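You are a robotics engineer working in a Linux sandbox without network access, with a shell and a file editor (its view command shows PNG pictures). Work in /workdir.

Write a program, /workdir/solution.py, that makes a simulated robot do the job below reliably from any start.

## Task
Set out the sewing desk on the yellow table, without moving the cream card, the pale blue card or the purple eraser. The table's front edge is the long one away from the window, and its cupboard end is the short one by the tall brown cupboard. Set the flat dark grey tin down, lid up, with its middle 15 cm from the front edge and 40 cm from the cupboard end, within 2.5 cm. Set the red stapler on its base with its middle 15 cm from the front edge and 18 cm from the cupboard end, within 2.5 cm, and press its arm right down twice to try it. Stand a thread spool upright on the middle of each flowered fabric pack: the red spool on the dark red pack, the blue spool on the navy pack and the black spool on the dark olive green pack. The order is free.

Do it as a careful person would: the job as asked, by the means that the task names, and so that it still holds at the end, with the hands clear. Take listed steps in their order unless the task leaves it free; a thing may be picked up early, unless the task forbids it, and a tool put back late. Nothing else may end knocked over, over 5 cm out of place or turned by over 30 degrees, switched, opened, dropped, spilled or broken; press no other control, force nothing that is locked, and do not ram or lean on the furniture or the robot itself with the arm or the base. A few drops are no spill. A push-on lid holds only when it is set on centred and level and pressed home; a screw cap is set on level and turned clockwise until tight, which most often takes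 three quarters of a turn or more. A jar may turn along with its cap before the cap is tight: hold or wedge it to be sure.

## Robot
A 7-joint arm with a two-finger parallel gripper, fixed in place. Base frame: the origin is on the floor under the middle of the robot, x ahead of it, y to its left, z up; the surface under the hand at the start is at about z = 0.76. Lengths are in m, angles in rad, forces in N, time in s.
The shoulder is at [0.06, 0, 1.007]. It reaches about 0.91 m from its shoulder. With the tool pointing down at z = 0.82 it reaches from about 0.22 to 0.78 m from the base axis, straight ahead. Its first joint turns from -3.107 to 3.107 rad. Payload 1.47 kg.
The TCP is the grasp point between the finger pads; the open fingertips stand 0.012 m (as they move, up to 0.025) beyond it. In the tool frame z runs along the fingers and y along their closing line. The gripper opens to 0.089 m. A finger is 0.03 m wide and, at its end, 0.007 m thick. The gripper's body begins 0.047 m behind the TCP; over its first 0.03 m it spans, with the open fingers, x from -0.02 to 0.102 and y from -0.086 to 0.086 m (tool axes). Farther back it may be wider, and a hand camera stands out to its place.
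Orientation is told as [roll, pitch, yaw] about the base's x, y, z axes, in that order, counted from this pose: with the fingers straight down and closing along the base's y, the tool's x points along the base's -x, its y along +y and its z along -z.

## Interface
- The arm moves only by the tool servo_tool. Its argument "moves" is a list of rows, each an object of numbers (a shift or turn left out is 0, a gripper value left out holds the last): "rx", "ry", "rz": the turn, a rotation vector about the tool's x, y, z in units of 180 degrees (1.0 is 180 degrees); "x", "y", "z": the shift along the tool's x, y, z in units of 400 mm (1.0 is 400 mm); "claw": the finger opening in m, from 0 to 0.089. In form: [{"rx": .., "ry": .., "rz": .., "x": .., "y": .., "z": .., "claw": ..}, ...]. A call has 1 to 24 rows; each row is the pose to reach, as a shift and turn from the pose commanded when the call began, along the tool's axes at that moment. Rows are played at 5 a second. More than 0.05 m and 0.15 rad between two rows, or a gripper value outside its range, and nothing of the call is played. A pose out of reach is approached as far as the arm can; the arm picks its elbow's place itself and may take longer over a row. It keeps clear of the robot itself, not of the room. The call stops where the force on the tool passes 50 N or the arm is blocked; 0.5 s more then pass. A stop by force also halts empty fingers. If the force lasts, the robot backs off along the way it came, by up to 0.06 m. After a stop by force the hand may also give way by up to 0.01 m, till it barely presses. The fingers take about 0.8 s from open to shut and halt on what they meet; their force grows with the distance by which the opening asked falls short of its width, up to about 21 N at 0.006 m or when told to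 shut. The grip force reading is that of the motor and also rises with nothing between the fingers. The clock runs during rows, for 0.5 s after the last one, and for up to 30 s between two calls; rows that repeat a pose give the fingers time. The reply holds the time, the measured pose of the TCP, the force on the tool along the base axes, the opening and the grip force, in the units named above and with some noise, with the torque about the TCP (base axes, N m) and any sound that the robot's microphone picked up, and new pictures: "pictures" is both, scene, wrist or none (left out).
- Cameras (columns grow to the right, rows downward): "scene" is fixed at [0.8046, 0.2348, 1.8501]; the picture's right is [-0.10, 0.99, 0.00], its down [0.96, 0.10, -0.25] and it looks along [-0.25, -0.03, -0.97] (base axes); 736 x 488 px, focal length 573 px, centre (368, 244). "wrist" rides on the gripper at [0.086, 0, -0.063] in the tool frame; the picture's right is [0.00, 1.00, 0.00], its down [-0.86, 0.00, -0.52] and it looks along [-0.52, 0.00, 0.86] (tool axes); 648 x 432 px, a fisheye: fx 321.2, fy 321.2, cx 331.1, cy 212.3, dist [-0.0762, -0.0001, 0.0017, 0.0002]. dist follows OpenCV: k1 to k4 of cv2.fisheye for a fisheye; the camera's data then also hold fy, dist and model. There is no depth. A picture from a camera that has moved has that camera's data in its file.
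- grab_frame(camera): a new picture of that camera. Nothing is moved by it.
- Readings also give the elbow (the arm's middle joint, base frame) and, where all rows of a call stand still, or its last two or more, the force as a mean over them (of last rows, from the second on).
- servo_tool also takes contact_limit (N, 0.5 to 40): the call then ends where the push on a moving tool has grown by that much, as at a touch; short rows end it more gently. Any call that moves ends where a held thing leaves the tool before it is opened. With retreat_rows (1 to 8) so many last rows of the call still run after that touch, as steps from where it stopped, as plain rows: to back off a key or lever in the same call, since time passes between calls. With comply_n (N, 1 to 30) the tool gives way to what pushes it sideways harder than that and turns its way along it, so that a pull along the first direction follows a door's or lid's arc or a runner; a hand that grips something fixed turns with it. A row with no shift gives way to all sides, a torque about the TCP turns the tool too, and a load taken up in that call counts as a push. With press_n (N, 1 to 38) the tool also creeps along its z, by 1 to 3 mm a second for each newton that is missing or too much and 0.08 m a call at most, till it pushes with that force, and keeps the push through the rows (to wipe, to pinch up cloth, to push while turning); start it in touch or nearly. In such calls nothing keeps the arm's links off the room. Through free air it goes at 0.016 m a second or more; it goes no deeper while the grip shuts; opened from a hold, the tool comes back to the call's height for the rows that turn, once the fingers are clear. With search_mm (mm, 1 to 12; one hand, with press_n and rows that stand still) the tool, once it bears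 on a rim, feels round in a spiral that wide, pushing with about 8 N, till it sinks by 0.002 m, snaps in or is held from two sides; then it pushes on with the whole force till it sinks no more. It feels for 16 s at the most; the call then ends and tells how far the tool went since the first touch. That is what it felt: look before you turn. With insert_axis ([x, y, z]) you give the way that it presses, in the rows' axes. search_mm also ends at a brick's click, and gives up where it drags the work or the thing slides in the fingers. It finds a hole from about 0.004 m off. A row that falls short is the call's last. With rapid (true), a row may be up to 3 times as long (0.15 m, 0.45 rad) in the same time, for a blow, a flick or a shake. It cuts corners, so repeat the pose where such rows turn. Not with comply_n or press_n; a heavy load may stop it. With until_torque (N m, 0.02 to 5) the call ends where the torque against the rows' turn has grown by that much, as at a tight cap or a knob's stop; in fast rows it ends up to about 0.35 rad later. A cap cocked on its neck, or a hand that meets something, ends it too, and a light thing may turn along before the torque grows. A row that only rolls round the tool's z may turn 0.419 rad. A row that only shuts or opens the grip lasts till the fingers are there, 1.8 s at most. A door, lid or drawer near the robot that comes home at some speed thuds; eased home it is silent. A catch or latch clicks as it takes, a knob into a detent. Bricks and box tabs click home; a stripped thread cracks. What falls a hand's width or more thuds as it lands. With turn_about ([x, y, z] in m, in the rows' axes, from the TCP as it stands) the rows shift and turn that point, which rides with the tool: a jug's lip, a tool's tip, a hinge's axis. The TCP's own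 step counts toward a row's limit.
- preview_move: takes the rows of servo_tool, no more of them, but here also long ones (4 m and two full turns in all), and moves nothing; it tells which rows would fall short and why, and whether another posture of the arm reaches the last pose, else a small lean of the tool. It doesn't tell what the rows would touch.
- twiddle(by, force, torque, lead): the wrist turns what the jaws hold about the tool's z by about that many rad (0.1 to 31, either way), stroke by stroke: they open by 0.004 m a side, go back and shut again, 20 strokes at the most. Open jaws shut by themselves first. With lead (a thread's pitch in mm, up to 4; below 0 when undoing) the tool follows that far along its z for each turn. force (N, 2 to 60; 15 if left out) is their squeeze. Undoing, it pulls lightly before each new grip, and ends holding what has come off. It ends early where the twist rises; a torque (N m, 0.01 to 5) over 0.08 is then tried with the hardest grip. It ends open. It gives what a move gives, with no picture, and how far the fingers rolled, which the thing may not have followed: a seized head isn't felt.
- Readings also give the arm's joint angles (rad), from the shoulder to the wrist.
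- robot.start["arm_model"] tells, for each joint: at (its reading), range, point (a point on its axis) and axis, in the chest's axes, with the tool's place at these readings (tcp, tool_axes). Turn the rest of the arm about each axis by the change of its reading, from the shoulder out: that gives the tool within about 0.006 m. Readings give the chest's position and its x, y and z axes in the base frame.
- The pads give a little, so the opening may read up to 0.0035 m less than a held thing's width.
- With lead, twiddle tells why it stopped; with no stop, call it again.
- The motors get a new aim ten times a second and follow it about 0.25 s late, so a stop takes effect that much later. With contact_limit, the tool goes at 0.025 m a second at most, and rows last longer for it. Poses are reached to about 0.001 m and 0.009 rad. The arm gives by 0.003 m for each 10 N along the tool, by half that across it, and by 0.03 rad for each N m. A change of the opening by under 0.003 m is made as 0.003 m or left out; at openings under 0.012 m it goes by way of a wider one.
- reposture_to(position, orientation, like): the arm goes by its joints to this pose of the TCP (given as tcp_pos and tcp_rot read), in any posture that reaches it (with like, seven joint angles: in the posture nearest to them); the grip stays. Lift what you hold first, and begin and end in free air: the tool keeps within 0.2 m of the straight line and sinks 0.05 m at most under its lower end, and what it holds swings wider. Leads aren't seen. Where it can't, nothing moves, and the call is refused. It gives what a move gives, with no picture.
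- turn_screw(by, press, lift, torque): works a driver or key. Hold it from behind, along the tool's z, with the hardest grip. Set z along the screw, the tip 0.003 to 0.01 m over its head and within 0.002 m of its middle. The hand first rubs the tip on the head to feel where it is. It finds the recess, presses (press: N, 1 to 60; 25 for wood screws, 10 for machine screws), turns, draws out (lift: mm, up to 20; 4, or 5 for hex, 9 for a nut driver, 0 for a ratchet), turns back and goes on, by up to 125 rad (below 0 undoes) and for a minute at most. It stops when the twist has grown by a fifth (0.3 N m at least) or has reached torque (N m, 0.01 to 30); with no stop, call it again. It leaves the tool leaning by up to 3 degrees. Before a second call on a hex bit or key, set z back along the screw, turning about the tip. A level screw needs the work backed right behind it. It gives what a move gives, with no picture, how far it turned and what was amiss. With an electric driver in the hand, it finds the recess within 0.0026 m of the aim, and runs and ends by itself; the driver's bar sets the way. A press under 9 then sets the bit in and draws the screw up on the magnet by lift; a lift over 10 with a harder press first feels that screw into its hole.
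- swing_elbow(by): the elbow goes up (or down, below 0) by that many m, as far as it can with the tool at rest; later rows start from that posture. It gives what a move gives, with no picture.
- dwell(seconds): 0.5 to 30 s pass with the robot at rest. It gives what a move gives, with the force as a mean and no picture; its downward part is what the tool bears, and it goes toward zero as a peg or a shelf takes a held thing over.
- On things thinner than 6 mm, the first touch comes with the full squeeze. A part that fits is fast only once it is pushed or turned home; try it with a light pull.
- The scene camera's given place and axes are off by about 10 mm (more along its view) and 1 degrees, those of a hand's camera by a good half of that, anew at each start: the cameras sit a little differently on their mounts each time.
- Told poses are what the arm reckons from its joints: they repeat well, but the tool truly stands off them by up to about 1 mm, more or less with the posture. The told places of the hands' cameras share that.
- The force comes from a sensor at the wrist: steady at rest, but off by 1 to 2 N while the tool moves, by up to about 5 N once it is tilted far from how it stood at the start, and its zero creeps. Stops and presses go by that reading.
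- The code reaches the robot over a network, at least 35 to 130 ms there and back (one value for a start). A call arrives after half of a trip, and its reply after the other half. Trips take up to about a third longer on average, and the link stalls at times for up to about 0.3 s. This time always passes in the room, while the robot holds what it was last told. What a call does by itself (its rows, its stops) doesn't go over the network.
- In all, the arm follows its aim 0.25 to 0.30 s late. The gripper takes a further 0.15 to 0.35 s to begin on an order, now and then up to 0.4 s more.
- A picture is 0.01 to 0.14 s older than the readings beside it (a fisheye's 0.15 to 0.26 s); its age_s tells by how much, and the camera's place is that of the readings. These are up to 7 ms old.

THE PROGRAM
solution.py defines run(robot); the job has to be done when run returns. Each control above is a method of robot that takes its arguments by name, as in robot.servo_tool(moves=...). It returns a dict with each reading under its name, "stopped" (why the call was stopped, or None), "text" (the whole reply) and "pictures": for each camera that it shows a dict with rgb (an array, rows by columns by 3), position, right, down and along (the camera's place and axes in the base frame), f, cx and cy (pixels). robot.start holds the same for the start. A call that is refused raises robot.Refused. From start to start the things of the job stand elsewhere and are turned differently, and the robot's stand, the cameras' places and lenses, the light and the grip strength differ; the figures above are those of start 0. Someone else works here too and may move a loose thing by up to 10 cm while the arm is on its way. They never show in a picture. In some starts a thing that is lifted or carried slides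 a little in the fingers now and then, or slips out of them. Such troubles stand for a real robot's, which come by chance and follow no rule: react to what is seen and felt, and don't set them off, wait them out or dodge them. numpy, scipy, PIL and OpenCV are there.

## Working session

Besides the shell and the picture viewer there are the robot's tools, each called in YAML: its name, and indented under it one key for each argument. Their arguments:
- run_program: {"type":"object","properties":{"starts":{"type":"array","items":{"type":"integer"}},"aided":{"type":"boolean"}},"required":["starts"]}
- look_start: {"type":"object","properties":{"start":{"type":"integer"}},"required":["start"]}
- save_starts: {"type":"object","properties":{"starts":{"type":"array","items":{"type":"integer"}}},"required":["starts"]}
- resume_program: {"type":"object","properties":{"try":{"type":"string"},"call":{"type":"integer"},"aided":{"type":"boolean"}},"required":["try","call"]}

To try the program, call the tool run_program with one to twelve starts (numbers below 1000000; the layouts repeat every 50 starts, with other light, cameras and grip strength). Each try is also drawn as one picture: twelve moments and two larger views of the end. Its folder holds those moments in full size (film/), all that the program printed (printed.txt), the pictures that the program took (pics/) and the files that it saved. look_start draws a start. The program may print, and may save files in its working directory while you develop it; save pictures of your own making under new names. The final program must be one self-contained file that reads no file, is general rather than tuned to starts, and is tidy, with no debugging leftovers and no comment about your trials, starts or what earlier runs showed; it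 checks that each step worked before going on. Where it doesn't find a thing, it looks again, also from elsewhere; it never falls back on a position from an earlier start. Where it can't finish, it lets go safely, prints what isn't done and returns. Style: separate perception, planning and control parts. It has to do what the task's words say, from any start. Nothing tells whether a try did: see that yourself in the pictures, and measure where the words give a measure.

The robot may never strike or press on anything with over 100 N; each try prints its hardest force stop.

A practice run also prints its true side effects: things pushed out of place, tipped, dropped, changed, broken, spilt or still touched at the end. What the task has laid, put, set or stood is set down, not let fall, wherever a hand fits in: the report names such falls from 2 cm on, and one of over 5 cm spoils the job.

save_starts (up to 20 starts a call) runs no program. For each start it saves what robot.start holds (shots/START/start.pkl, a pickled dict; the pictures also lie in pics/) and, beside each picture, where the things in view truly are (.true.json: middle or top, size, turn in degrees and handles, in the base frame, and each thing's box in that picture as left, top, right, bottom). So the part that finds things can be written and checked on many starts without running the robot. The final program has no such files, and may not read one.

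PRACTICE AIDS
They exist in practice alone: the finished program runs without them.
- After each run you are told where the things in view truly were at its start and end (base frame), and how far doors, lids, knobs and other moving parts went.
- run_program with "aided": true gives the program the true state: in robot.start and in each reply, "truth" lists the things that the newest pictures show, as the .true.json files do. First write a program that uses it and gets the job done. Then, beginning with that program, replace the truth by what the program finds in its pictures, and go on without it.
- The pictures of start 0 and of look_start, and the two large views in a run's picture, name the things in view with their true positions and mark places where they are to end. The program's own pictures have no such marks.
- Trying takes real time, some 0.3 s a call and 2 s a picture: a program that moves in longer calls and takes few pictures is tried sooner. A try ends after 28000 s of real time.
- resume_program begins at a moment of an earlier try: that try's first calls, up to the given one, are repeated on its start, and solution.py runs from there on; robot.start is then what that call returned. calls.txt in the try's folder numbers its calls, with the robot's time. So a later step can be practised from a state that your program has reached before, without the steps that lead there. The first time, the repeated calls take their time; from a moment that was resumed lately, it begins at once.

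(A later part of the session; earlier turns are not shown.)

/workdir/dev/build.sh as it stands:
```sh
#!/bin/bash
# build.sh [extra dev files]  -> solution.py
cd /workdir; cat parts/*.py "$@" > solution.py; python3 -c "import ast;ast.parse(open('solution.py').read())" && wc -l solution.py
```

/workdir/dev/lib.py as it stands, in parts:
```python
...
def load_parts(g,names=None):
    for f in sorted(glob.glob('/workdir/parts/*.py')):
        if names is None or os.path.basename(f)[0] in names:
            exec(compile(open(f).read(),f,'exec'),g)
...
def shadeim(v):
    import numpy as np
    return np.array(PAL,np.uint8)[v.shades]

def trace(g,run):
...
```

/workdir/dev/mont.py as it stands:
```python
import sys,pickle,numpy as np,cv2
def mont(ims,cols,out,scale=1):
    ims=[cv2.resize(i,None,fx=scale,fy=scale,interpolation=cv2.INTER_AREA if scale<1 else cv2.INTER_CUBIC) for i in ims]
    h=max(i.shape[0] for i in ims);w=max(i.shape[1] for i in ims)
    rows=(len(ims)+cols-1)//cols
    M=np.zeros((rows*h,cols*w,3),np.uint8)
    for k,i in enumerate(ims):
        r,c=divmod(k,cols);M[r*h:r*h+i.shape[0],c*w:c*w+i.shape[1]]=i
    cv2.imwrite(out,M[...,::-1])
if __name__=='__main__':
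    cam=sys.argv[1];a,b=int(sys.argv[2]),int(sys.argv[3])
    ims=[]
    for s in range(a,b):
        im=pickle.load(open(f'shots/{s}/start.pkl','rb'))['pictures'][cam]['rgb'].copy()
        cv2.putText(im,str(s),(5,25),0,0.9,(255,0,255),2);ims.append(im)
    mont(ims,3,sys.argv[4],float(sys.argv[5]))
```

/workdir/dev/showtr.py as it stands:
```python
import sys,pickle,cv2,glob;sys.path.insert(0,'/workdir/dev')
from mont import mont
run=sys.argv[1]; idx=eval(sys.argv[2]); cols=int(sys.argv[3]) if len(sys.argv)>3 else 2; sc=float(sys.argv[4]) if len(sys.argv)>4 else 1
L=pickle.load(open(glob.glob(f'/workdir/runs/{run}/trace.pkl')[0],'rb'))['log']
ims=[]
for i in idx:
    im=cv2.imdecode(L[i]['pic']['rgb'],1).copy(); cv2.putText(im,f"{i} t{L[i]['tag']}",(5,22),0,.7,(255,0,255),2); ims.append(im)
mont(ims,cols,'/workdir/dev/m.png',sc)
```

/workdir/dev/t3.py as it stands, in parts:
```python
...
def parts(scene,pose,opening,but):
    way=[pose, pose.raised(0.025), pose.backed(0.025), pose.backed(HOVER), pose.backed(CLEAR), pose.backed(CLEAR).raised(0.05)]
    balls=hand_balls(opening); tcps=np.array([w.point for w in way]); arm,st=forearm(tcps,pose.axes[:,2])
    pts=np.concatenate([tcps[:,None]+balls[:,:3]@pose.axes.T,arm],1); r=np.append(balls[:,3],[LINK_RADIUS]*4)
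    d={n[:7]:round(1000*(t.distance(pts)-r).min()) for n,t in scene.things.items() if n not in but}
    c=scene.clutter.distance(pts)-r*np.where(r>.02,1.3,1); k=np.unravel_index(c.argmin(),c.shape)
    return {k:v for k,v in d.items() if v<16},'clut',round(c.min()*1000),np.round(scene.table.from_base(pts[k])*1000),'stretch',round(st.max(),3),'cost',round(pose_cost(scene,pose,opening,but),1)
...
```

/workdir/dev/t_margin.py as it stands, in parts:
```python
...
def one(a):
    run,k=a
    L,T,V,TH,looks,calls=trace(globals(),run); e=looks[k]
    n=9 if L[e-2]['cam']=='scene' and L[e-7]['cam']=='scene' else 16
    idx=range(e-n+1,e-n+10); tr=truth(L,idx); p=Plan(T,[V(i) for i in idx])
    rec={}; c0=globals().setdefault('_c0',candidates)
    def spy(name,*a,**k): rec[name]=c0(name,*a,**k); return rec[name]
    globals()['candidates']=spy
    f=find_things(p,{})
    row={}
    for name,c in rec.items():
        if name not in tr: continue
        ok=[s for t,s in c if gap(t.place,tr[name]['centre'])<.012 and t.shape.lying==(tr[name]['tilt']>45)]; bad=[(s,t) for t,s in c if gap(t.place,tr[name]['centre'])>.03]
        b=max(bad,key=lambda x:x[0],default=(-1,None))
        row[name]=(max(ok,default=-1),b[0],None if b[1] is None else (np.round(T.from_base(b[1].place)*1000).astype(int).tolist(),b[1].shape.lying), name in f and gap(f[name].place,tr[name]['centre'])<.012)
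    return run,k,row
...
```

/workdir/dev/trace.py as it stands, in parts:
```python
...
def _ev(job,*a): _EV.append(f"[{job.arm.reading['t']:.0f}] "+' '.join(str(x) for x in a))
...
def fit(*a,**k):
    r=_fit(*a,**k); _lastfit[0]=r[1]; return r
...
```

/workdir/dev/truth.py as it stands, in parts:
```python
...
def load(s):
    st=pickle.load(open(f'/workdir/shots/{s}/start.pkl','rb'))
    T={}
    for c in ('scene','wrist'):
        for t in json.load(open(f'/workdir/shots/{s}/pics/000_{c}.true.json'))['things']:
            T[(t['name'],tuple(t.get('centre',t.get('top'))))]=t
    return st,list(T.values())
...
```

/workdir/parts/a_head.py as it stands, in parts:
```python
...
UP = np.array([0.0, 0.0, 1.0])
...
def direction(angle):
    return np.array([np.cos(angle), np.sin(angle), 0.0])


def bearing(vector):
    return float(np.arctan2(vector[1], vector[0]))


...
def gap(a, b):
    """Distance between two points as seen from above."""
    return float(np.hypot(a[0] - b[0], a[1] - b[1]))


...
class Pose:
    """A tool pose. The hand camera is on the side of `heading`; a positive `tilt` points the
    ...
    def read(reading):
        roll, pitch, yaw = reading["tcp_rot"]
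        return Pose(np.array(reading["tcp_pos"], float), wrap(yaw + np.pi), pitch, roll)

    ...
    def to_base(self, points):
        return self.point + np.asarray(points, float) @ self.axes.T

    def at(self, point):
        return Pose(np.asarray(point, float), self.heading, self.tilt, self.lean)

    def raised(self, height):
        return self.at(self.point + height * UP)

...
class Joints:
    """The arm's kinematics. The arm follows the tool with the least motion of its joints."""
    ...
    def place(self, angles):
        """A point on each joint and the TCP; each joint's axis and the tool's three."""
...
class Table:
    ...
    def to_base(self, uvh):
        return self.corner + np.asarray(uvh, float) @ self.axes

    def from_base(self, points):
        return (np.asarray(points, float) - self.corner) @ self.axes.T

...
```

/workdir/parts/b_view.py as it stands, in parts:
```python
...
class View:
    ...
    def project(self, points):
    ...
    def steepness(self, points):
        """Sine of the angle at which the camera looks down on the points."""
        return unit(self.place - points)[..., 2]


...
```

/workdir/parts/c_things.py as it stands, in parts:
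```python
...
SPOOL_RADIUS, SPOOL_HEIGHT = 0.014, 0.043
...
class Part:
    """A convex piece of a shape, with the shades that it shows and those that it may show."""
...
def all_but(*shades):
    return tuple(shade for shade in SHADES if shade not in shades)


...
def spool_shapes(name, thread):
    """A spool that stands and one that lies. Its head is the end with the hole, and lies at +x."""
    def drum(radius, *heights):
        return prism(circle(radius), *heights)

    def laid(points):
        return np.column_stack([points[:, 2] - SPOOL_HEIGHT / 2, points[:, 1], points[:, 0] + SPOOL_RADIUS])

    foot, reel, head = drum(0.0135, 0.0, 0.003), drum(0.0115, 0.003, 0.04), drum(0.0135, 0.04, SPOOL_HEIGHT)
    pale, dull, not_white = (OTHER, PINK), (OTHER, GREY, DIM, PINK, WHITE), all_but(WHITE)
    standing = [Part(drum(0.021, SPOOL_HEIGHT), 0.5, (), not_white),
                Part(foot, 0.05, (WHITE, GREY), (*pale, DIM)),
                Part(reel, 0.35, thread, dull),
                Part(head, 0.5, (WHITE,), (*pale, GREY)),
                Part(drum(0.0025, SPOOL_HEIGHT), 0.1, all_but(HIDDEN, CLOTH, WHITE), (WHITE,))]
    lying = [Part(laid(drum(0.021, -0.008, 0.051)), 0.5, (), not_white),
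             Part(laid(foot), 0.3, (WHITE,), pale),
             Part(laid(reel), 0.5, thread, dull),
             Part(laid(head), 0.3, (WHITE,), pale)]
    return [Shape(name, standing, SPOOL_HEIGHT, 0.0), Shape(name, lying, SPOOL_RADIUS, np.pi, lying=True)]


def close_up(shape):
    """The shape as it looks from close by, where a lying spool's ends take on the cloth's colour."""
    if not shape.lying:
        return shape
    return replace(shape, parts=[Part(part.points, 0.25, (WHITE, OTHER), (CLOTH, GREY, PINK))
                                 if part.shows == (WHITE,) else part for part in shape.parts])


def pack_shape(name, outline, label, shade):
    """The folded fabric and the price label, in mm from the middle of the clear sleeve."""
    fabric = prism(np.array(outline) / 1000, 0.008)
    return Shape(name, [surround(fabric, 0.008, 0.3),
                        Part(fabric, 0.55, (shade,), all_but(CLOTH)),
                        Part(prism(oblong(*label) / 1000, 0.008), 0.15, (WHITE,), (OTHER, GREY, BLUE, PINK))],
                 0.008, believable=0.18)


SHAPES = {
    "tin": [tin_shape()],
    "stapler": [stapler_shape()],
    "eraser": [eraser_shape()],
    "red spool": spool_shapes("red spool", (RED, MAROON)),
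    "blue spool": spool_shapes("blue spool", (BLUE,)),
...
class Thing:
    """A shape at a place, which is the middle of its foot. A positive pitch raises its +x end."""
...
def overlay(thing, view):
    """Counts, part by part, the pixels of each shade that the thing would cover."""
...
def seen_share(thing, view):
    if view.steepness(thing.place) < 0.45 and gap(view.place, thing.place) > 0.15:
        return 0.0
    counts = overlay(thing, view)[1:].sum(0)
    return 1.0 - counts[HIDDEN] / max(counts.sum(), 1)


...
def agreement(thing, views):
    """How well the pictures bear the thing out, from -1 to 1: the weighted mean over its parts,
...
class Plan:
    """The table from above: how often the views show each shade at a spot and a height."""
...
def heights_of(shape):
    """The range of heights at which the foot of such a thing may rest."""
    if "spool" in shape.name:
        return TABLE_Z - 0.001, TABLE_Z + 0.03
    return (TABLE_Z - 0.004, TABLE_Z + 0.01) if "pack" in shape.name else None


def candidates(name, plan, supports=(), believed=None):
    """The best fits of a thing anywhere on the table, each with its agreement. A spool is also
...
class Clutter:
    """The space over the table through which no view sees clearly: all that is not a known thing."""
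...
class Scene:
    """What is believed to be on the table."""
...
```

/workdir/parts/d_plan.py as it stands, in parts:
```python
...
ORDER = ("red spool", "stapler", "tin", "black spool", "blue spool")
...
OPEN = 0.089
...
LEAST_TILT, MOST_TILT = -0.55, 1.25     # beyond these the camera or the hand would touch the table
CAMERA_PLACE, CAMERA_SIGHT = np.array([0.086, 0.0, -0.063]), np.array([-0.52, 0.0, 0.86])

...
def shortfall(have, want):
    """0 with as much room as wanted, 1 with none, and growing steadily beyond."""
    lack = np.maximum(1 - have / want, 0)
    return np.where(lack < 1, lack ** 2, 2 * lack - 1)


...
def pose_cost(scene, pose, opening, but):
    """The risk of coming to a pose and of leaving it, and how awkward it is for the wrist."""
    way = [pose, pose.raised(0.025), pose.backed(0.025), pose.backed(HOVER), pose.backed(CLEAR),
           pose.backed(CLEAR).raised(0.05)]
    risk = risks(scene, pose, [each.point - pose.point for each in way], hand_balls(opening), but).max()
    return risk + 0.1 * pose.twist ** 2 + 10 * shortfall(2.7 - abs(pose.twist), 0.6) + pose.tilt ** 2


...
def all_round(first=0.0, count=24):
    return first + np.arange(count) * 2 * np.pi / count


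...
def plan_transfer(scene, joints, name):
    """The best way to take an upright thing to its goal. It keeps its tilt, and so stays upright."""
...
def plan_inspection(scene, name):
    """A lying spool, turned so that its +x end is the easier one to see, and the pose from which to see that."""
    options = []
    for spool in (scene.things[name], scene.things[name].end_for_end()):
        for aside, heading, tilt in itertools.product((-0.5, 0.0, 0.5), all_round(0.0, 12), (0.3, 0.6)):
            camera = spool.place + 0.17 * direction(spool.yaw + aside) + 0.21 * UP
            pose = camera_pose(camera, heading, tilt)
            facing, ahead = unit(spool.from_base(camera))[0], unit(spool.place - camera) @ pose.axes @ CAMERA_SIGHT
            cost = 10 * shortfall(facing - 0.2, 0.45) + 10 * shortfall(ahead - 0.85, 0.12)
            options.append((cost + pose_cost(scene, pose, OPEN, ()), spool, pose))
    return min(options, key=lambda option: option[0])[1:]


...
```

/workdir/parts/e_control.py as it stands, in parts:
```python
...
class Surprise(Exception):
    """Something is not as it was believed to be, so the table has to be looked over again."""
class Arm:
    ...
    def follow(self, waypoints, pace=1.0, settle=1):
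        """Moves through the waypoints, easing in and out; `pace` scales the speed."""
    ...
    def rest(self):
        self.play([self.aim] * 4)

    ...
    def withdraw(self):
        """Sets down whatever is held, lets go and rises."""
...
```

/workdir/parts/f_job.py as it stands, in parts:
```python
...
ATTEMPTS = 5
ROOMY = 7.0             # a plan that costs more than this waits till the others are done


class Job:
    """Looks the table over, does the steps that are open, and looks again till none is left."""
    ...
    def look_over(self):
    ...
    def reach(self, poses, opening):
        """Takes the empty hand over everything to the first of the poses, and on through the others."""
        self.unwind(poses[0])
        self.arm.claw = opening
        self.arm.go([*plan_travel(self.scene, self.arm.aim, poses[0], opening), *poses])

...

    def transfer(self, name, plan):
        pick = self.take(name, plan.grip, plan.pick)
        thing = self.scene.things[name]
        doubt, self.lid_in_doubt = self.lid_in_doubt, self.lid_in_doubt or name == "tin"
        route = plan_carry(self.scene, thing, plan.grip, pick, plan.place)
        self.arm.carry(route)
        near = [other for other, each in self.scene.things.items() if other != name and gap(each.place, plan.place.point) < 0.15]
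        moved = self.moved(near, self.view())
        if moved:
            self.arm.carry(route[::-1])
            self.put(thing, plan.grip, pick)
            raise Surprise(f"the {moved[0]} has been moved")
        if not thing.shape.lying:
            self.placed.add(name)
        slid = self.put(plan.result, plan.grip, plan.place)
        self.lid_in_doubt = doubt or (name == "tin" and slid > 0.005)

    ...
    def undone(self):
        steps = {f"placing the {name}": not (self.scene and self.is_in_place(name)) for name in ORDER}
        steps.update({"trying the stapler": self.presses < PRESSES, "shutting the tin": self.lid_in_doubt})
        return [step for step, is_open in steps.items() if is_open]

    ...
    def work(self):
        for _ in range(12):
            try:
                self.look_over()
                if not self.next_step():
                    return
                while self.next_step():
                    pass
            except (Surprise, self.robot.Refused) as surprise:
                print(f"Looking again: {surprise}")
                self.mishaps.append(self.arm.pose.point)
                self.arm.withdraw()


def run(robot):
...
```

```bash
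cd /workdir && export OMP_NUM_THREADS=1 OPENBLAS_NUM_THREADS=1 && cat > dev/t7.py <<'E'
import sys;sys.path.insert(0,'/workdir/dev')
from lib import *
load_parts(globals(),'abcd')
L,T,V,TH,looks,calls=trace(globals(),'016_start228')
v=V(21); th=TH(1)['black spool']
print(T.from_base(v.place),v.steepness(th.place),gap(v.place,th.place),overlay(th,v), Pose.read(L[21]['reading']))
print([ (t['name'],t['centre'],t['tilt'],t['yaw']) for t in L[21]['truth'] if 'spool' in t['name']])
J=Joints(pickle.load(open('shots/28/start.pkl','rb')))
sc=Scene(T,TH(1),Clutter(T,[V(i) for i in range(12,21)],list(TH(1).values())))
sp,pose=plan_inspection(sc,'black spool'); print(pose, pose.to_base(CAMERA_PLACE), sp.place, np.degrees(sp.yaw))
E
python3 dev/t7.py; python3 dev/showtr.py 016_start228 "[21,14,15]" 3 0.8
```

```text
[0.43891699 0.32888795 0.21605262] 0.7745944010908379 0.16946724431540783 [[1339  243  283  221  233    3    0    0    0  106    2]
 [ 269    0  195  151   10    0    0    0    0   12    0]
 [ 917    0   82    1    0    0    0    0    0    2    0]
 [ 161    0    0    0    0    0    0    0    0    0    0]] Pose(point=array([0.6948, 0.0929, 0.8931]), heading=-1.045592653589793, tilt=0.3, lean=0.0)
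[('thread spool', [0.551, -0.031, 0.781], 0, -105.0), ('thread spool', [0.619, 0.295, 0.781], 0, -175.0), ('thread spool', [0.772, 0.209, 0.78], 71, 33.0)]
Pose(point=array([0.66351699, 0.26597414, 0.89289906]), heading=np.float64(1.5707963267948966), tilt=0.3, lean=0.0) [0.66351699 0.32951531 0.9785    ] [0.77492071 0.20110499 0.7685    ] 102.29572749228983
```

View /workdir/dev/m.png

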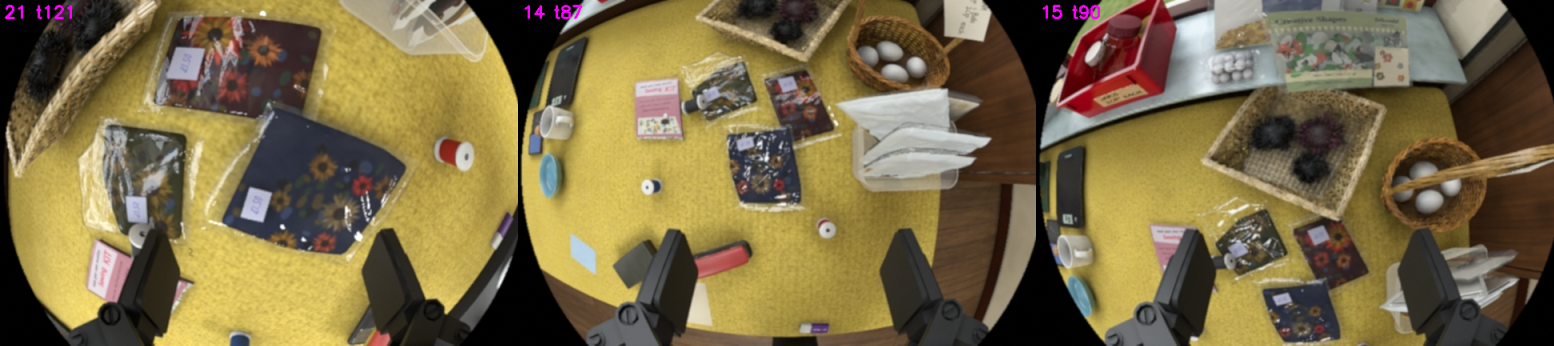

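```bash
cd /workdir && export OMP_NUM_THREADS=1 OPENBLAS_NUM_THREADS=1 && cat > dev/t7.py <<'E'
import sys;sys.path.insert(0,'/workdir/dev')
from lib import *
load_parts(globals(),'abcd')
L,T,V,TH,looks,calls=trace(globals(),'016_start236')
vs=[V(i) for i in range(12,21)]
tr=[t for t in L[15]['truth'] if 'spool' in t['name']]
for t in tr: print(t['centre'],t['tilt'],T.from_base(t['centre']))
print(L[11]['reading']['tcp_pos'])
c=np.array(tr[-1]['centre'])
th=Thing(SHAPES['black spool'][0],c-0.0215*UP)
t2,s=fit(th,vs,heights=heights_of(th.shape)); print('true',s,T.from_base(t2.place))
np.set_printoptions(linewidth=200)
print(sum(overlay(t2,v) for v in vs if seen_share(t2,v)>.6))
f=TH(1)['black spool']; print('false',agreement(f,[v for v in vs if seen_share(f,v)>.6]),[round(seen_share(f,v),2) for v in vs]); print(sum(overlay(f,v) for v in vs if seen_share(f,v)>.6))
p=Plan(T,vs)
for near in ([],[c],[c+[.05,.05,0]]):
  print([(np.round(T.from_base(t.place)*1000),t.shape.lying,round(s,2)) for t,s in candidates('black spool',p,[t.place for n,t in TH(1).items() if 'pack' in n]+near)])
ims=[]
for v in vs:
  for t in (t2,f):
    x,y=v.project(t.place+0.02*UP[None])[0].astype(int)
    if 30<x<v.size[0]-30 and 30<y<v.size[1]-30 and seen_share(t,v)>.6:
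        ims.append(cv2.resize((v.colour[y-30:y+30,x-30:x+30]*170).clip(0,255).astype(np.uint8),(180,180))); ims.append(cv2.resize(shadeim(v)[y-30:y+30,x-30:x+30],(180,180),interpolation=0))
while len(ims)%8: ims.append(ims[0]*0)
cv2.imwrite('dev/m.png',np.vstack([np.hstack(ims[i:i+8]) for i in range(0,len(ims),8)])[...,::-1])
E
python3 dev/t7.py; grep -n "" runs/016_start236/calls.txt | sed -n 28,42p | cut -c1-150
```

```text
[0.489, -0.052, 0.781] 0 [0.24825377 0.28816405 0.021     ]
[0.547, 0.187, 0.781] 0 [0.30606024 0.52721093 0.021     ]
[0.735, 0.269, 0.79] 0 [0.49399378 0.60936313 0.03      ]
[0.7316, 0.3953, 0.7984]
true 0.24358974358974353 [0.49555416 0.60980085 0.0095    ]
[[   0  195  726    4    0  166  649    0    0   39    0]
 [   0    0  224   45    0    0   49    0    0    0    3]
 [   0    0   72  519    0    0    5    0    0    0  379]
 [   0    3 1672    2    0    0    4    0    0   29    0]
 [   0    0   45   49    0    0    0    0    0    0    0]]
false 0.42344520672878777 [0.0, np.float64(1.0), np.float64(1.0), np.float64(1.0), np.float64(1.0), np.float64(0.96), np.float64(1.0), np.float64(0.0), np.float64(1.0)]
[[ 68  40 174 579  29   0   0   0   0  18   0]
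 [  0  43  72  31  77   0   0   0   0  12   0]
 [  0   3 302 584 105   0   0   0   0   9   0]
 [ 18   0 418 538   0   0   0   0   0   0   0]
 [  0   0  28  36   0   0   0   0   0   0   0]]
[(array([681., 917.,   5.]), False, np.float64(0.42)), (array([655., 917.,   6.]), False, np.float64(0.41)), (array([601., 916.,   8.]), False, np.float64(0.41)), (array([522., 459.,   2.]), True, np.float64(0.37))]
[(array([681., 917.,   5.]), False, np.float64(0.42)), (array([655., 917.,   6.]), False, np.float64(0.41)), (array([601., 916.,   8.]), False, np.float64(0.41)), (array([496., 610.,  10.]), False, np.float64(0.24))]
[(array([681., 917.,   5.]), False, np.float64(0.42)), (array([655., 917.,   6.]), False, np.float64(0.41)), (array([601., 916.,   8.]), False, np.float64(0.41)), (array([522., 459.,   2.]), True, np.float64(0.37))]
28:28 56.0 s servo_tool
29:29 58.3 s servo_tool
30:30 61.2 s servo_tool
31:31 63.8 s servo_tool
32:32 65.0 s servo_tool
33:33 66.0 s servo_tool
34:34 68.3 s servo_tool
35:35 69.7 s servo_tool
36:36 71.1 s servo_tool
37:37 72.5 s servo_tool
38:38 74.5 s servo_tool
39:39 78.1 s servo_tool
40:40 79.8 s reposture_to
41:41 81.4 s servo_tool
42:42 83.2 s servo_tool
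```

View /workdir/dev/m.png

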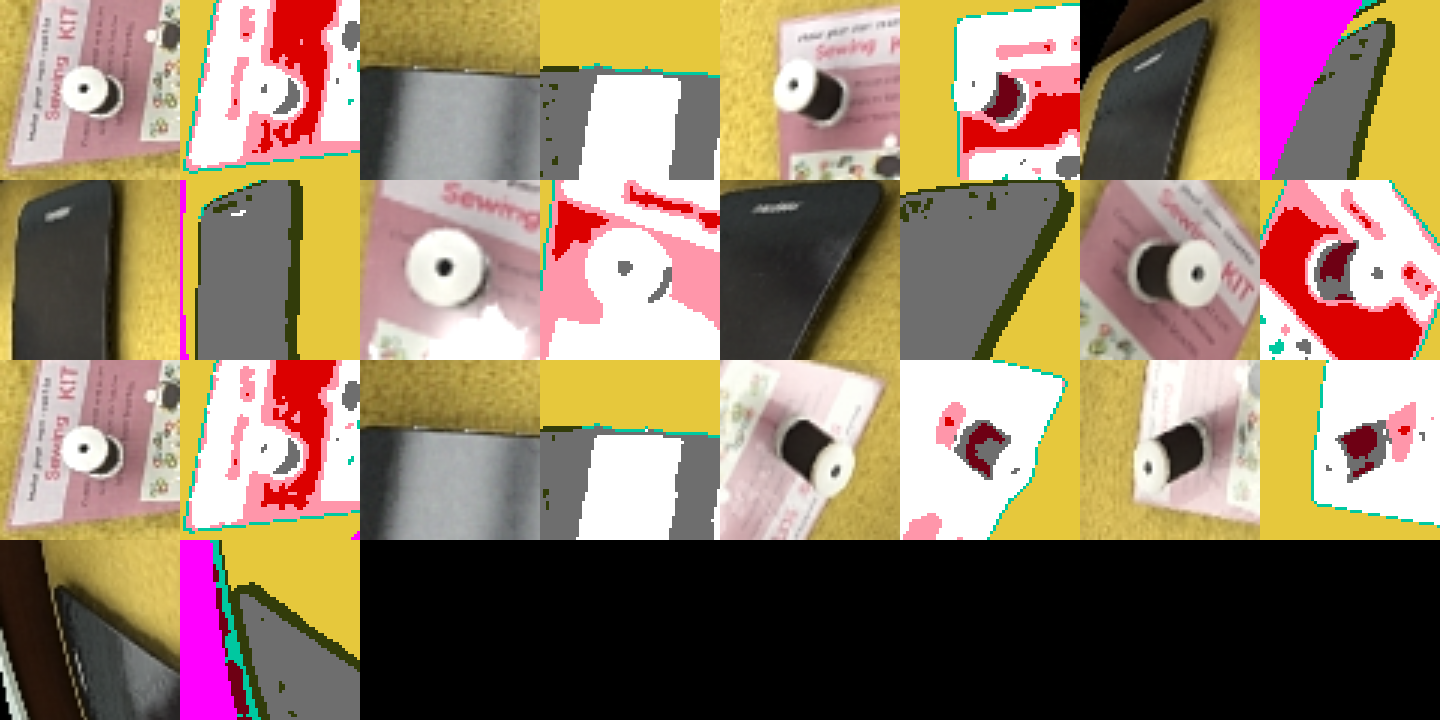

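```bash
cd /workdir && export OMP_NUM_THREADS=1 OPENBLAS_NUM_THREADS=1 && cat dev/t_sight.py && ls runs/*/trace.pkl | wc -l && time python3 dev/t_margin.py 014 015 016
```

```text
import sys,re;sys.path.insert(0,'/workdir/dev')
from lib import *
load_parts(globals(),'abcd')
NM={'tin':'button tin','stapler':'stapler'}
R={}
for f in sorted(glob.glob('/workdir/runs/*/events.txt')):
    run=f.split('/')[-2]
    if len(sys.argv)>1 and not any(a in run for a in sys.argv[1:]): continue
    ev=re.findall(r'sight (.*) pic (\d+) moved (\S+) q (\S+)',open(f).read())
    if not ev: continue
    L,T,V,TH,looks,calls=trace(globals(),run)
    for n,i,m,q in ev:
        i=int(i); tr=[t for t in L[i]['truth'] or [] if t['name']==NM.get(n,'thread spool')]
        if not tr or float(q)<.15: continue
        P=Pose.read(L[i]['reading']); t=min(tr,key=lambda t:np.linalg.norm((np.array(t['centre'])-P.point)@P.axes[:,:2]))
        lying=t['tilt']>45
        th=Thing(SHAPES[n][int(lying)],at_height(t['centre'],t['foot_top_z'][0]),np.radians(t['yaw']+180))
        v=V(i); g,s=fit(th,[v],least_seen=.2)
        R.setdefault(n,[]).append((round(float(s),2),q,run[4:],i,round(1000*gap(g.place,th.place),1),round(float(seen_share(th,v)),2)))
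for n,r in R.items(): print(n,len(r),sorted(r)[:4],'\n   err',sorted(r,key=lambda x:-x[4])[:3])
35multiprocessing.pool.RemoteTraceback: 
"""
Traceback (most recent call last):
  File "/workdir/dev/t_margin.py", line 33, in one
    ok=[s for t,s in c if gap(t.place,tr[name]['centre'])<.012 and t.shape.lying==(tr[name]['tilt']>45)]; bad=[(s,t) for t,s in c if gap(t.place,tr[name]['centre'])>.03]
                                                                                   ~~~~~~~~^^^^^^^^
KeyError: 'tilt'
"""

The above exception was the direct cause of the following exception:

Traceback (most recent call last):
  File "/workdir/dev/t_margin.py", line 38, in <module>
    with Pool(2) as P: R=P.map(one,list(cases()),1)
                         ~~~~~^^^^^^^^^^^^^^^^^^^^^
KeyError: 'tilt'

real	3m26.168s
user	6m38.404s
sys	0m2.806s
```

```bash
cd /workdir && export OMP_NUM_THREADS=1 OPENBLAS_NUM_THREADS=1 && sed -i "s/tr\[name\]\['tilt'\]>45/tr[name].get('tilt',0)>45/; s/f=find_things(p,{})/f=find_things(p,{},[np.array(t['centre'])+[.03,.03,0] for n,t in tr.items() if 'spool' in n and t['centre'][2]>.785])/" dev/t_margin.py && python3 - <<'E'
import re
p='/workdir/parts/c_things.py'; s=open(p).read()
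s=s.replace("pale, dull, not_white = (OTHER, PINK), (OTHER, GREY, DIM, PINK, WHITE), all_but(WHITE)","pale, dull, not_white = (OTHER, PINK), all_but(CLOTH, RED, BLUE, PURPLE), all_but(WHITE)")
s=s.replace("Part(head, 0.5, (WHITE,), (*pale, GREY)),","Part(head, 0.5, (WHITE,), pale),")
open(p,'w').write(s)
E
(time python3 dev/t_margin.py > dev/margin.txt) 2>&1 | tail -3; cat dev/margin.txt
```

```text
real	3m29.532s
user	6m45.825s
sys	0m2.800s
tin 67 WRONG [] 
  true low [(0.74, 'start101/1'), (0.76, 'start232/6'), (0.79, 'start142/2')] 
  false high [(-1.0, None, 'start1/0'), (-1.0, None, 'start1/11'), (-1.0, None, 'start26/0')]
stapler 67 WRONG [] 
  true low [(0.74, 'start26/0'), (0.74, 'start101/0'), (0.75, 'start26/2')] 
  false high [(-1.0, None, 'start1/0'), (-1.0, None, 'start1/11'), (-1.0, None, 'start26/0')]
eraser 67 WRONG [] 
  true low [(0.38, 'start26/2'), (0.41, 'start239/3'), (0.53, 'start224/6')] 
  false high [(0.1, ([67, 633, 0], False), 'start105/1'), (0.1, ([32, 731, 0], False), 'start125/0'), (0.1, ([72, 566, 0], False), 'start243/0')]
red spool 67 WRONG [] 
  true low [(0.66, 'start224/6'), (0.68, 'start215/2'), (0.69, 'start211/2')] 
  false high [(0.48, ([496, 610, 9], False), 'start236/6'), (0.29, ([497, 558, -1], True), 'start200/0'), (0.28, ([498, 557, 0], True), 'start243/0')]
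blue spool 67 WRONG [] 
  true low [(0.56, 'start211/0'), (0.58, 'start243/0'), (0.58, 'start228/0')] 
  false high [(0.33, ([413, 370, 9], True), 'start101/0'), (0.26, ([111, 145, 0], False), 'start124/0'), (0.1, ([61, 832, -1], True), 'start1/0')]
black spool 67 WRONG ['start228/6'] 
  true low [(0.27, 'start228/6'), (0.57, 'start236/6'), (0.58, 'start228/6')] 
  false high [(0.41, ([-29, 28, 20], True), 'start125/1'), (0.38, ([517, 470, 5], True), 'start1/0'), (0.36, ([415, 160, 2], True), 'start211/2')]
red pack 67 WRONG [] 
  true low [(0.4, 'start101/1'), (0.42, 'start101/0'), (0.42, 'start114/1')] 
  false high [(0.2, ([451, 314, -4], False), 'start200/0'), (0.2, ([452, 311, -4], False), 'start125/0'), (0.18, ([451, 310, -4], False), 'start113/1')]
navy pack 67 WRONG [] 
  true low [(0.31, 'start211/0'), (0.31, 'start211/0'), (0.32, 'start243/2')] 
  false high [(0.07, ([483, 587, -2], False), 'start228/6'), (0.07, ([483, 589, 0], False), 'start243/0'), (0.07, ([482, 589, 0], False), 'start243/0')]
olive pack 67 WRONG [] 
  true low [(0.38, 'start113/0'), (0.38, 'start124/0'), (0.39, 'start124/8')] 
  false high [(0.3, ([518, 419, -4], False), 'start200/2'), (0.29, ([518, 418, -4], False), 'start142/2'), (0.29, ([515, 417, -4], False), 'start232/2')]
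```

```bash
cd /workdir && export OMP_NUM_THREADS=1 OPENBLAS_NUM_THREADS=1 && cat > dev/t7.py <<'E'
import sys;sys.path.insert(0,'/workdir/dev')
from lib import *
load_parts(globals(),'abcd')
np.set_printoptions(linewidth=200,precision=3,suppress=True)
ims=[]
for run in ('015_start228','016_start228'):
  L,T,V,TH,looks,calls=trace(globals(),run)
  for k in (1,len(looks)-1):
    e=looks[k]; vs=[V(i) for i in range(e-8,e+1)]
    t=[t for t in L[e-5]['truth'] if 'spool' in t['name']][-1]; c=np.array(t['centre'])
    print(run,k,T.from_base(c)*1000,t['tilt'],t['yaw'])
    p=Plan(T,vs)
    C=candidates('black spool',p,[t.place for n,t in TH(1).items() if 'pack' in n]+[c+[.02,.02,0]])
    for x,s in C: print('   ',T.from_base(x.to_base(SPOOL_RADIUS*UP))*1000,x.shape.lying,round(np.degrees(x.yaw)),round(np.degrees(x.pitch)),round(s,2))
  best=max(C,key=lambda x:x[1])[0]
  for v in vs:
    x,y=v.project(c[None])[0].astype(int)
    if 30<x<v.size[0]-30 and 30<y<v.size[1]-30 and seen_share(best,v)>.6:
        im=cv2.resize((v.colour[y-30:y+30,x-30:x+30]*170).clip(0,255).astype(np.uint8),(180,180))
        for part in best.shape.parts[1:]:
            cv2.polylines(im,[cv2.convexHull(((v.project(best.to_base(part.points))-[x-30.5,y-30.5])*3).astype(np.int32))],True,(0,255,0),1)
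        ims.append(im); ims.append(cv2.resize(shadeim(v)[y-30:y+30,x-30:x+30],(180,180),interpolation=0))
while len(ims)%8: ims.append(ims[0]*0)
cv2.imwrite('dev/m.png',np.vstack([np.hstack(ims[i:i+8]) for i in range(0,len(ims),8)])[...,::-1])
E
python3 dev/t7.py; python3 dev/t_sight.py 014 015 016
```

```text
015_start228 1 [410.695 739.967  21.   ] 0 74.0
    [410.623 739.179  13.5  ] False 0 0 0.79
    [521.754 462.23   20.258] True 161 -11 0.36
    [411.026 739.195  14.   ] False 0 0 0.8
    [503.415 923.34   13.439] True 86 5 0.28
015_start228 6 [456.769 633.999  18.   ] 77 30.0
    [457.41  632.188  19.958] True 104 -16 0.63
    [450.366 608.418  26.   ] False 0 0 0.25
    [447.361 617.071  18.   ] True 165 0 0.2
    [473.4   926.995  17.5  ] True 176 0 0.17
016_start228 1 [481.807 499.937  20.   ] 71 33.0
    [483.454 497.893  21.155] True 102 -25 0.57
    [482.456 498.656  22.042] True 102 -21 0.55
    [472.391 927.407  15.985] True 155 -3 0.14
    [ 472.31 1033.22   13.  ] False 0 0 0.11
016_start228 6 [481.807 499.937  20.   ] 71 33.0
    [484.28  498.379  22.42 ] True 105 -23 0.58
    [482.521 498.621  22.042] True 101 -21 0.53
    [487.778 907.548  12.758] True 64 -11 0.25
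    [ 470.812 1030.218   13.   ] False 0 0 0.13
red spool 74 [(0.09, '0.56', 'start217', 23, 1.1, 1.0), (0.17, '0.58', 'start236', 23, 0.5, 1.0), (0.2, '0.60', 'start200', 11, 1.6, 0.91), (0.24, '0.60', 'start200', 11, 2.1, 0.9)] 
   err [(0.24, '0.60', 'start200', 11, 2.1, 0.9), (0.87, '0.86', 'start200', 49, 2.1, 0.91), (0.82, '0.83', 'start239', 26, 2.1, 1.0)]
stapler 93 [(0.46, '0.51', 'start106', 21, 0.0, 1.0), (0.49, '0.52', 'start104', 21, 0.5, 0.99), (0.5, '0.52', 'start113', 14, 3.5, 1.0), (0.55, '0.54', 'start113', 9, 1.5, 1.0)] 
   err [(0.62, '0.65', 'start142', 15, 8.1, 1.0), (0.6, '0.61', 'start108', 25, 6.5, 0.97), (0.64, '0.64', 'start125', 21, 6.5, 0.92)]
tin 61 [(0.54, '0.55', 'start106', 25, 3.6, 0.85), (0.74, '0.73', 'start106', 23, 2.2, 1.0), (0.74, '0.74', 'start101', 29, 3.0, 0.96), (0.76, '0.76', 'start232', 34, 1.4, 1.0)] 
   err [(0.88, '0.88', 'start217', 41, 4.3, 0.83), (0.89, '0.89', 'start217', 37, 4.1, 0.93), (0.92, '0.95', 'start239', 53, 4.0, 0.86)]
black spool 87 [(-0.12, '0.31', 'start232', 47, 19.9, 1.0), (-0.11, '0.30', 'start232', 59, 20.9, 1.0), (0.01, '0.32', 'start232', 80, 26.8, 0.99), (0.18, '0.27', 'start232', 49, 10.5, 1.0)] 
   err [(0.01, '0.32', 'start232', 80, 26.8, 0.99), (0.45, '0.31', 'start232', 78, 25.3, 1.0), (0.45, '0.30', 'start232', 116, 24.8, 1.0)]
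blue spool 87 [(-0.02, '0.57', 'start243', 22, 15.9, 1.0), (0.09, '0.66', 'start243', 21, 1.4, 1.0), (0.62, '0.63', 'start211', 11, 2.1, 1.0), (0.69, '0.70', 'start211', 11, 1.5, 1.0)] 
   err [(-0.02, '0.57', 'start243', 22, 15.9, 1.0), (0.87, '0.87', 'start243', 49, 3.6, 1.0), (0.84, '0.80', 'start211', 26, 3.6, 1.0)]
```

View /workdir/dev/m.png

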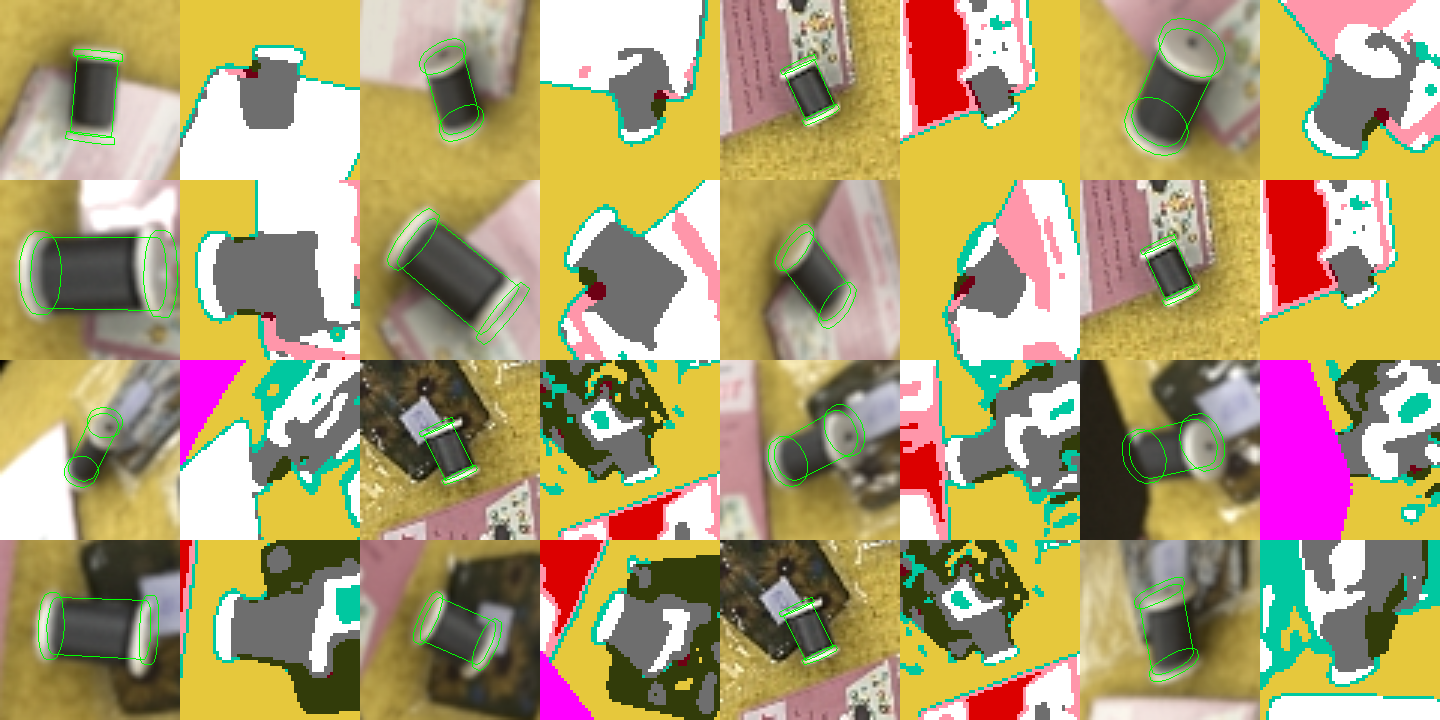

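```bash
cd /workdir && python3 - <<'E'
p='/workdir/parts/c_things.py'; s=open(p).read()
a=s.index("def close_up(shape):"); b=s.index("def pack_shape")
s=s[:a]+'''def close_up(shape):
    """The shape as it looks from close by, where the hand shades what is white and the cloth tints it."""
    def dimmed(part):
        if shape.lying:
            return Part(part.points, 0.25, (WHITE, OTHER), (CLOTH, GREY, PINK))
        return replace(part, may_show=(*part.may_show, GREY))

    return replace(shape, parts=[dimmed(part) if part.shows == (WHITE,) else part for part in shape.parts])


'''+s[b:]
open(p,'w').write(s)
p='/workdir/parts/d_plan.py'; s=open(p).read()
s=s.replace('''CAMERA_PLACE, CAMERA_SIGHT = np.array([0.086, 0.0, -0.063]), np.array([-0.52, 0.0, 0.86])''','''CAMERA_PLACE = np.array([0.086, 0.0, -0.063])
CLEAR_SIGHT = np.array([-0.31, 0.0, 0.95])      # the camera's line of sight that passes well over the fingers''')
s=s.replace("all_round(0.0, 12), (0.3, 0.6)):","all_round(0.0, 12), (0.3, 0.6, 0.9)):")
s=s.replace("@ pose.axes @ CAMERA_SIGHT","@ pose.axes @ CLEAR_SIGHT")
s=s.replace("10 * shortfall(ahead - 0.85, 0.12)","20 * shortfall(ahead - 0.87, 0.1)")
open(p,'w').write(s)
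E
cat dev/t6.py | head -40; cat dev/sim.py | head -60
```

```text
import sys;sys.path.insert(0,'/workdir/dev')
from lib import *
load_parts(globals(),'abcd')
rng=np.random.default_rng(0)
for run,n,k,idx in (('015_start232','black spool',1,(47,49)),('015_start224','red spool',1,(47,)),('015_start228','black spool',2,())):
    L,T,V,TH,looks,calls=trace(globals(),run); e=looks[k]
    views=[V(i) for i in range(e-8,e+1)]; sc=read_scene(T,views,{},[TH(k)[n].place]); t=sc.things[n]
    J=Joints(pickle.load(open(f'/workdir/shots/{int(run[9:])%50}/start.pkl','rb')))
    print(run,np.round(T.from_base(t.place)*1000),round(np.degrees(t.yaw)),round(np.degrees(t.pitch)),[(round(s,2),round(np.linalg.norm(g.points-t.points,axis=1).max()*1000,1)) for g,s in (fit(replace(t,shape=close_up(t.shape)),[V(i)],least_seen=.2) for i in idx)])
    for q in (t,t.end_for_end(),*[Thing(t.shape,t.place,y) for y in rng.uniform(0,6.3,3)]):
        sc.things[n]=q
        sp,ps=plan_inspection(sc,n); cam=ps.to_base(CAMERA_PLACE)
        o=f'insp risk {risks(sc,ps,np.zeros((1,3)),hand_balls(OPEN),room=2)[0]:.1f} tw {ps.twist:.1f} face {unit(sp.from_base(cam))[0]:.2f} ahead {unit(sp.place-cam)@ps.axes@CAMERA_SIGHT:.2f} |'
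        for _ in range(3):
            t0=time.time(); p=plan_stand_up(sc,J,n)
            o+=f' {"flat" if p.result.shape.lying else "UP"}{"-ends"*(p.grip is END_GRIP)} c{p.cost:.1f} t {p.pick.tilt:.2f}>{p.place.tilt:.2f} tw {p.pick.twist:.1f}>{p.place.twist:.1f} at {np.round(T.from_base(p.result.place)[:2]*100)} {time.time()-t0:.0f}s;'
            sc.things[n]=p.result
            if not p.result.shape.lying: break
        print('  ',o)
import sys;sys.path.insert(0,'/workdir/dev')
from lib import *
from ik import *
import truth as TR
load_parts(globals())
if len(sys.argv)>2: exec(open(sys.argv[2]).read())
np.set_printoptions(linewidth=200,precision=2,suppress=True)
def mkclutter(T,f):
    C=Clutter.__new__(Clutter);C.table=T;C.filled=f
    C.distances=ndimage.distance_transform_edt(np.pad(~f,[(0,0),(0,0),(0,20)],constant_values=True))*.008; return C
if not os.path.exists('/tmp/h26.pkl'):
    L,T,V,TH,looks,_=trace(globals(),'012_start26'); f=Clutter(T,[V(i) for i in range(9)],list(TH().values())).filled; f[:36,70:]=False; pickle.dump(f,open('/tmp/h26.pkl','wb'))
H26=pickle.load(open('/tmp/h26.pkl','rb')); TIGHT=pickle.load(open('/workdir/dev/hulls.pkl','rb'))['tight'].copy()
TIGHT[:43,:9]=False; TIGHT[45:61,5:32,:11]=True; TIGHT[:,:,36:]&=(np.arange(TIGHT.shape[0])>70)[:,None,None]
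w=np.random.default_rng(0).dirichlet([.4,.4,.4],6000); K=((w@np.array([[436,272,176],[445,150,280],[425,170,20]])+[40,40,0])/8).round().astype(int); TIGHT[tuple(K.T)]=True
def layout(s):
    st,tr=TR.load(s); o,U,V,a=TR.frame(tr); T=Table(np.append(o,.76),a); th={}
    for n,p,y in (('red pack',(.485,.305,0),.3),('navy pack',(.373,.372,.004),0.1),('olive pack',(.525,.456,0),.35)): th[n]=Thing(SHAPES[n][0],T.to_base(p),a+y-np.pi/2)
    sp=[]
    for t in tr:
        n={'button tin':'tin','stapler':'stapler','eraser':'eraser'}.get(t['name'])
        if n: th[n]=Thing(SHAPES[n][0],at_height(t['centre'],.76),np.radians(t['yaw'])+np.pi*(n=='stapler'))
        if t['name']=='thread spool' and all(gap(t['centre'],x)>.01 for x in sp): sp.append(at_height(t['centre'],.76))
    sp.sort(key=lambda p:T.from_base(p)[1])
    if len(sp)==3:
        for n,p in zip(('red spool','blue spool','black spool'),sp): th[n]=Thing(SHAPES[n][0],p,0)
    return st,T,th
class Fake:
    class Refused(Exception): pass
    def __init__(s,st,T):
        s.q=np.array(st['joint angles']);s.T=T;s.C=mkclutter(T,TIGHT);s.t=0;s.claw=.089;s.start=dict(st,**s.read());s.cmd=fk(s.q)[:2];s.stat={};s.tag='survey'
    def read(s):
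        x,R,J,P=fk(s.q); e=Rotation.from_matrix(R@FINGERS_DOWN).as_euler('xyz')
        return {'tcp_pos':x,'tcp_rot':e,'gripper_width':max(s.claw,.03),'stopped':None,'joint angles':s.q.copy(),'ft_force':[0,0,0],'elbow':P[3],'t':s.t}
    def note(s,err):
        x,R,J,P=fk(s.q); B=hand_balls(s.claw); d=s.stat.setdefault(s.tag,dict(m=9,mj=0,c=9,a=9,e=0,q5=0,lo=9))
        m=np.minimum(s.q-RG[:,0],RG[:,1]-s.q)
        if m.min()<d['m']: d['m'],d['mj']=m.min(),m.argmin()+1
        big=B[B[:,3]>.015]; d['c']=min(d['c'],(s.C.distance(x+big[:,:3]@R.T)-big[:,3]).min())
        A=np.vstack([np.linspace(P[3],P[5],6),[x-.247*R[:,2]]]); d['a']=min(d['a'],(s.C.distance(A)-.06).min()); d['lo']=min(d['lo'],A[:,2].min()-.06-.76)
        d['e']=max(d['e'],err); d['q5']=max(d['q5'],abs(s.q[4]))
    def servo_tool(s,moves,**k):
        x0,R0=s.cmd; prev=(x0,R0)
        for m in moves:
            x=x0+R0@(np.array([m['x'],m['y'],m['z']])*.4); R=R0@turn(np.array([m['rx'],m['ry'],m['rz']])*np.pi); s.claw=m['claw'] or .03
            assert np.linalg.norm(x-prev[0])<.05 and np.linalg.norm(cv2.Rodrigues(R@prev[1].T)[0])<.15
            class P: point=x;axes=R
            s.q=track(s.q,[P],it=6,lam=.01)[-1]; y,S=fk(s.q)[:2]; s.note(np.linalg.norm(y-x)+.1*np.abs(S-R).max()); prev=(x,R); s.t+=.2
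            if os.environ.get('TAG')==s.tag and np.abs(s.q-getattr(s,'lq',0)).max()>.25: s.lq=s.q; print(round(s.t),s.T.from_base(y),'tw %.2f tilt %.2f'%(Pose.read(s.read()).twist,Pose.read(s.read()).tilt),s.q,fk(s.q)[3][3],flush=True,file=sys.stderr)
        s.cmd=prev; s.t+=.6; return s.read()
    def reposture_to(s,position,orientation,like):
        p=Pose(np.array(position),orientation[2]+np.pi,orientation[1],orientation[0]); s.q=track(like,[p],it=60)[-1]; s.cmd=(p.point,p.axes); s.t+=4; return s.read()
def sim(s):
    st,T,th=layout(s)
    if len(th)<9: return f'{s} incomplete'
    R=Fake(st,T); job=Job(R); out=[]
    job.view=lambda *a:None; job.sight=lambda n,*a,**k:job.scene.things[n]; job.moved=lambda *a:[]
    job.arm.set_down=lambda place,*a,**k:(job.arm.go([place]),0)[1]; job.arm.press=lambda p,f:(job.arm.go([p]),.0125)[1]; job.arm.close_on=lambda w:job.arm.grip(w); job.arm.lower_till=lambda *a,**k:True
    def look():
        if not job.scene: job.arm.reposture(rest_pose(lookout_pose(T,LOOKOUTS[0])))
```

```bash
cd /workdir && python3 - <<'E'
p='/workdir/parts/f_job.py'; s=open(p).read()
s=s.replace('''ROOMY = 7.0             # a plan that costs more than this waits till the others are done
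''','''ROOMY = 7.0             # a plan that costs more than this waits till the others are done
HOPELESS = 100.0        # and one that costs more than this is not tried
''')
s=s.replace('''    def transfer(self, name, plan):
        pick =''','''    def transfer(self, name, plan):
        if plan.cost > HOPELESS:
            raise Surprise(f"there is no safe way to move the {name}")
        pick =''')
s=s.replace('''                self.mishaps.append(self.arm.pose.point)
                self.arm.withdraw()
''','''                self.mishaps.append(self.arm.pose.point)
                with suppress(self.robot.Refused):
                    self.arm.withdraw()
''')
open(p,'w').write(s)
E
cat > dev/hook_knock.py <<'E'


def _dev(robot):
    import os
    job=Job(robot); job.look_over()
    n=int(os.getcwd().split('start')[-1].split('/')[0]); rng=np.random.default_rng(n)
    name=('red spool','blue spool','black spool')[n%3]; first=(n//3)%2; _ev(job,'HOOK',name,first)
    try:
        if first: job.transfer(name,plan_transfer(job.scene,job.arm.joints,name))
        th=job.scene.things[name]; best=None
        for k in range(12):
            d=direction(rng.uniform(0,6.3)); tilt=.5*(np.hypot(*th.place[:2])>.7)
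            for h in (bearing(th.place),):
                a=Pose(th.place-.036*d+.056*UP,h,tilt); b=a.at(a.point+.05*d)
                c=pose_cost(job.scene,a,0.0,[name])+pose_cost(job.scene,b,0.0,[name])
                if not best or c<best[0]-1: best=c,a,b
        c,a,b=best; _ev(job,'knock cost',c)
        job.reach([a.raised(.08),a],0.0); job.arm.follow([b],pace=.35); job.arm.rest()
    except Surprise as e: _ev(job,'hook surprise',e)
    job.arm.claw=OPEN; job.arm.follow([job.arm.aim.raised(.06)]);job.mishaps.append(job.arm.pose.point); job.arm.withdraw()
    global ORDER; ORDER=(name,); job.presses=2
    job.work(); print('undone',job.undone())
E
dev/build.sh dev/trace.py dev/hook_knock.py && python3 -c "import solution" && echo ok
```

```text
1770 solution.py
ok
```

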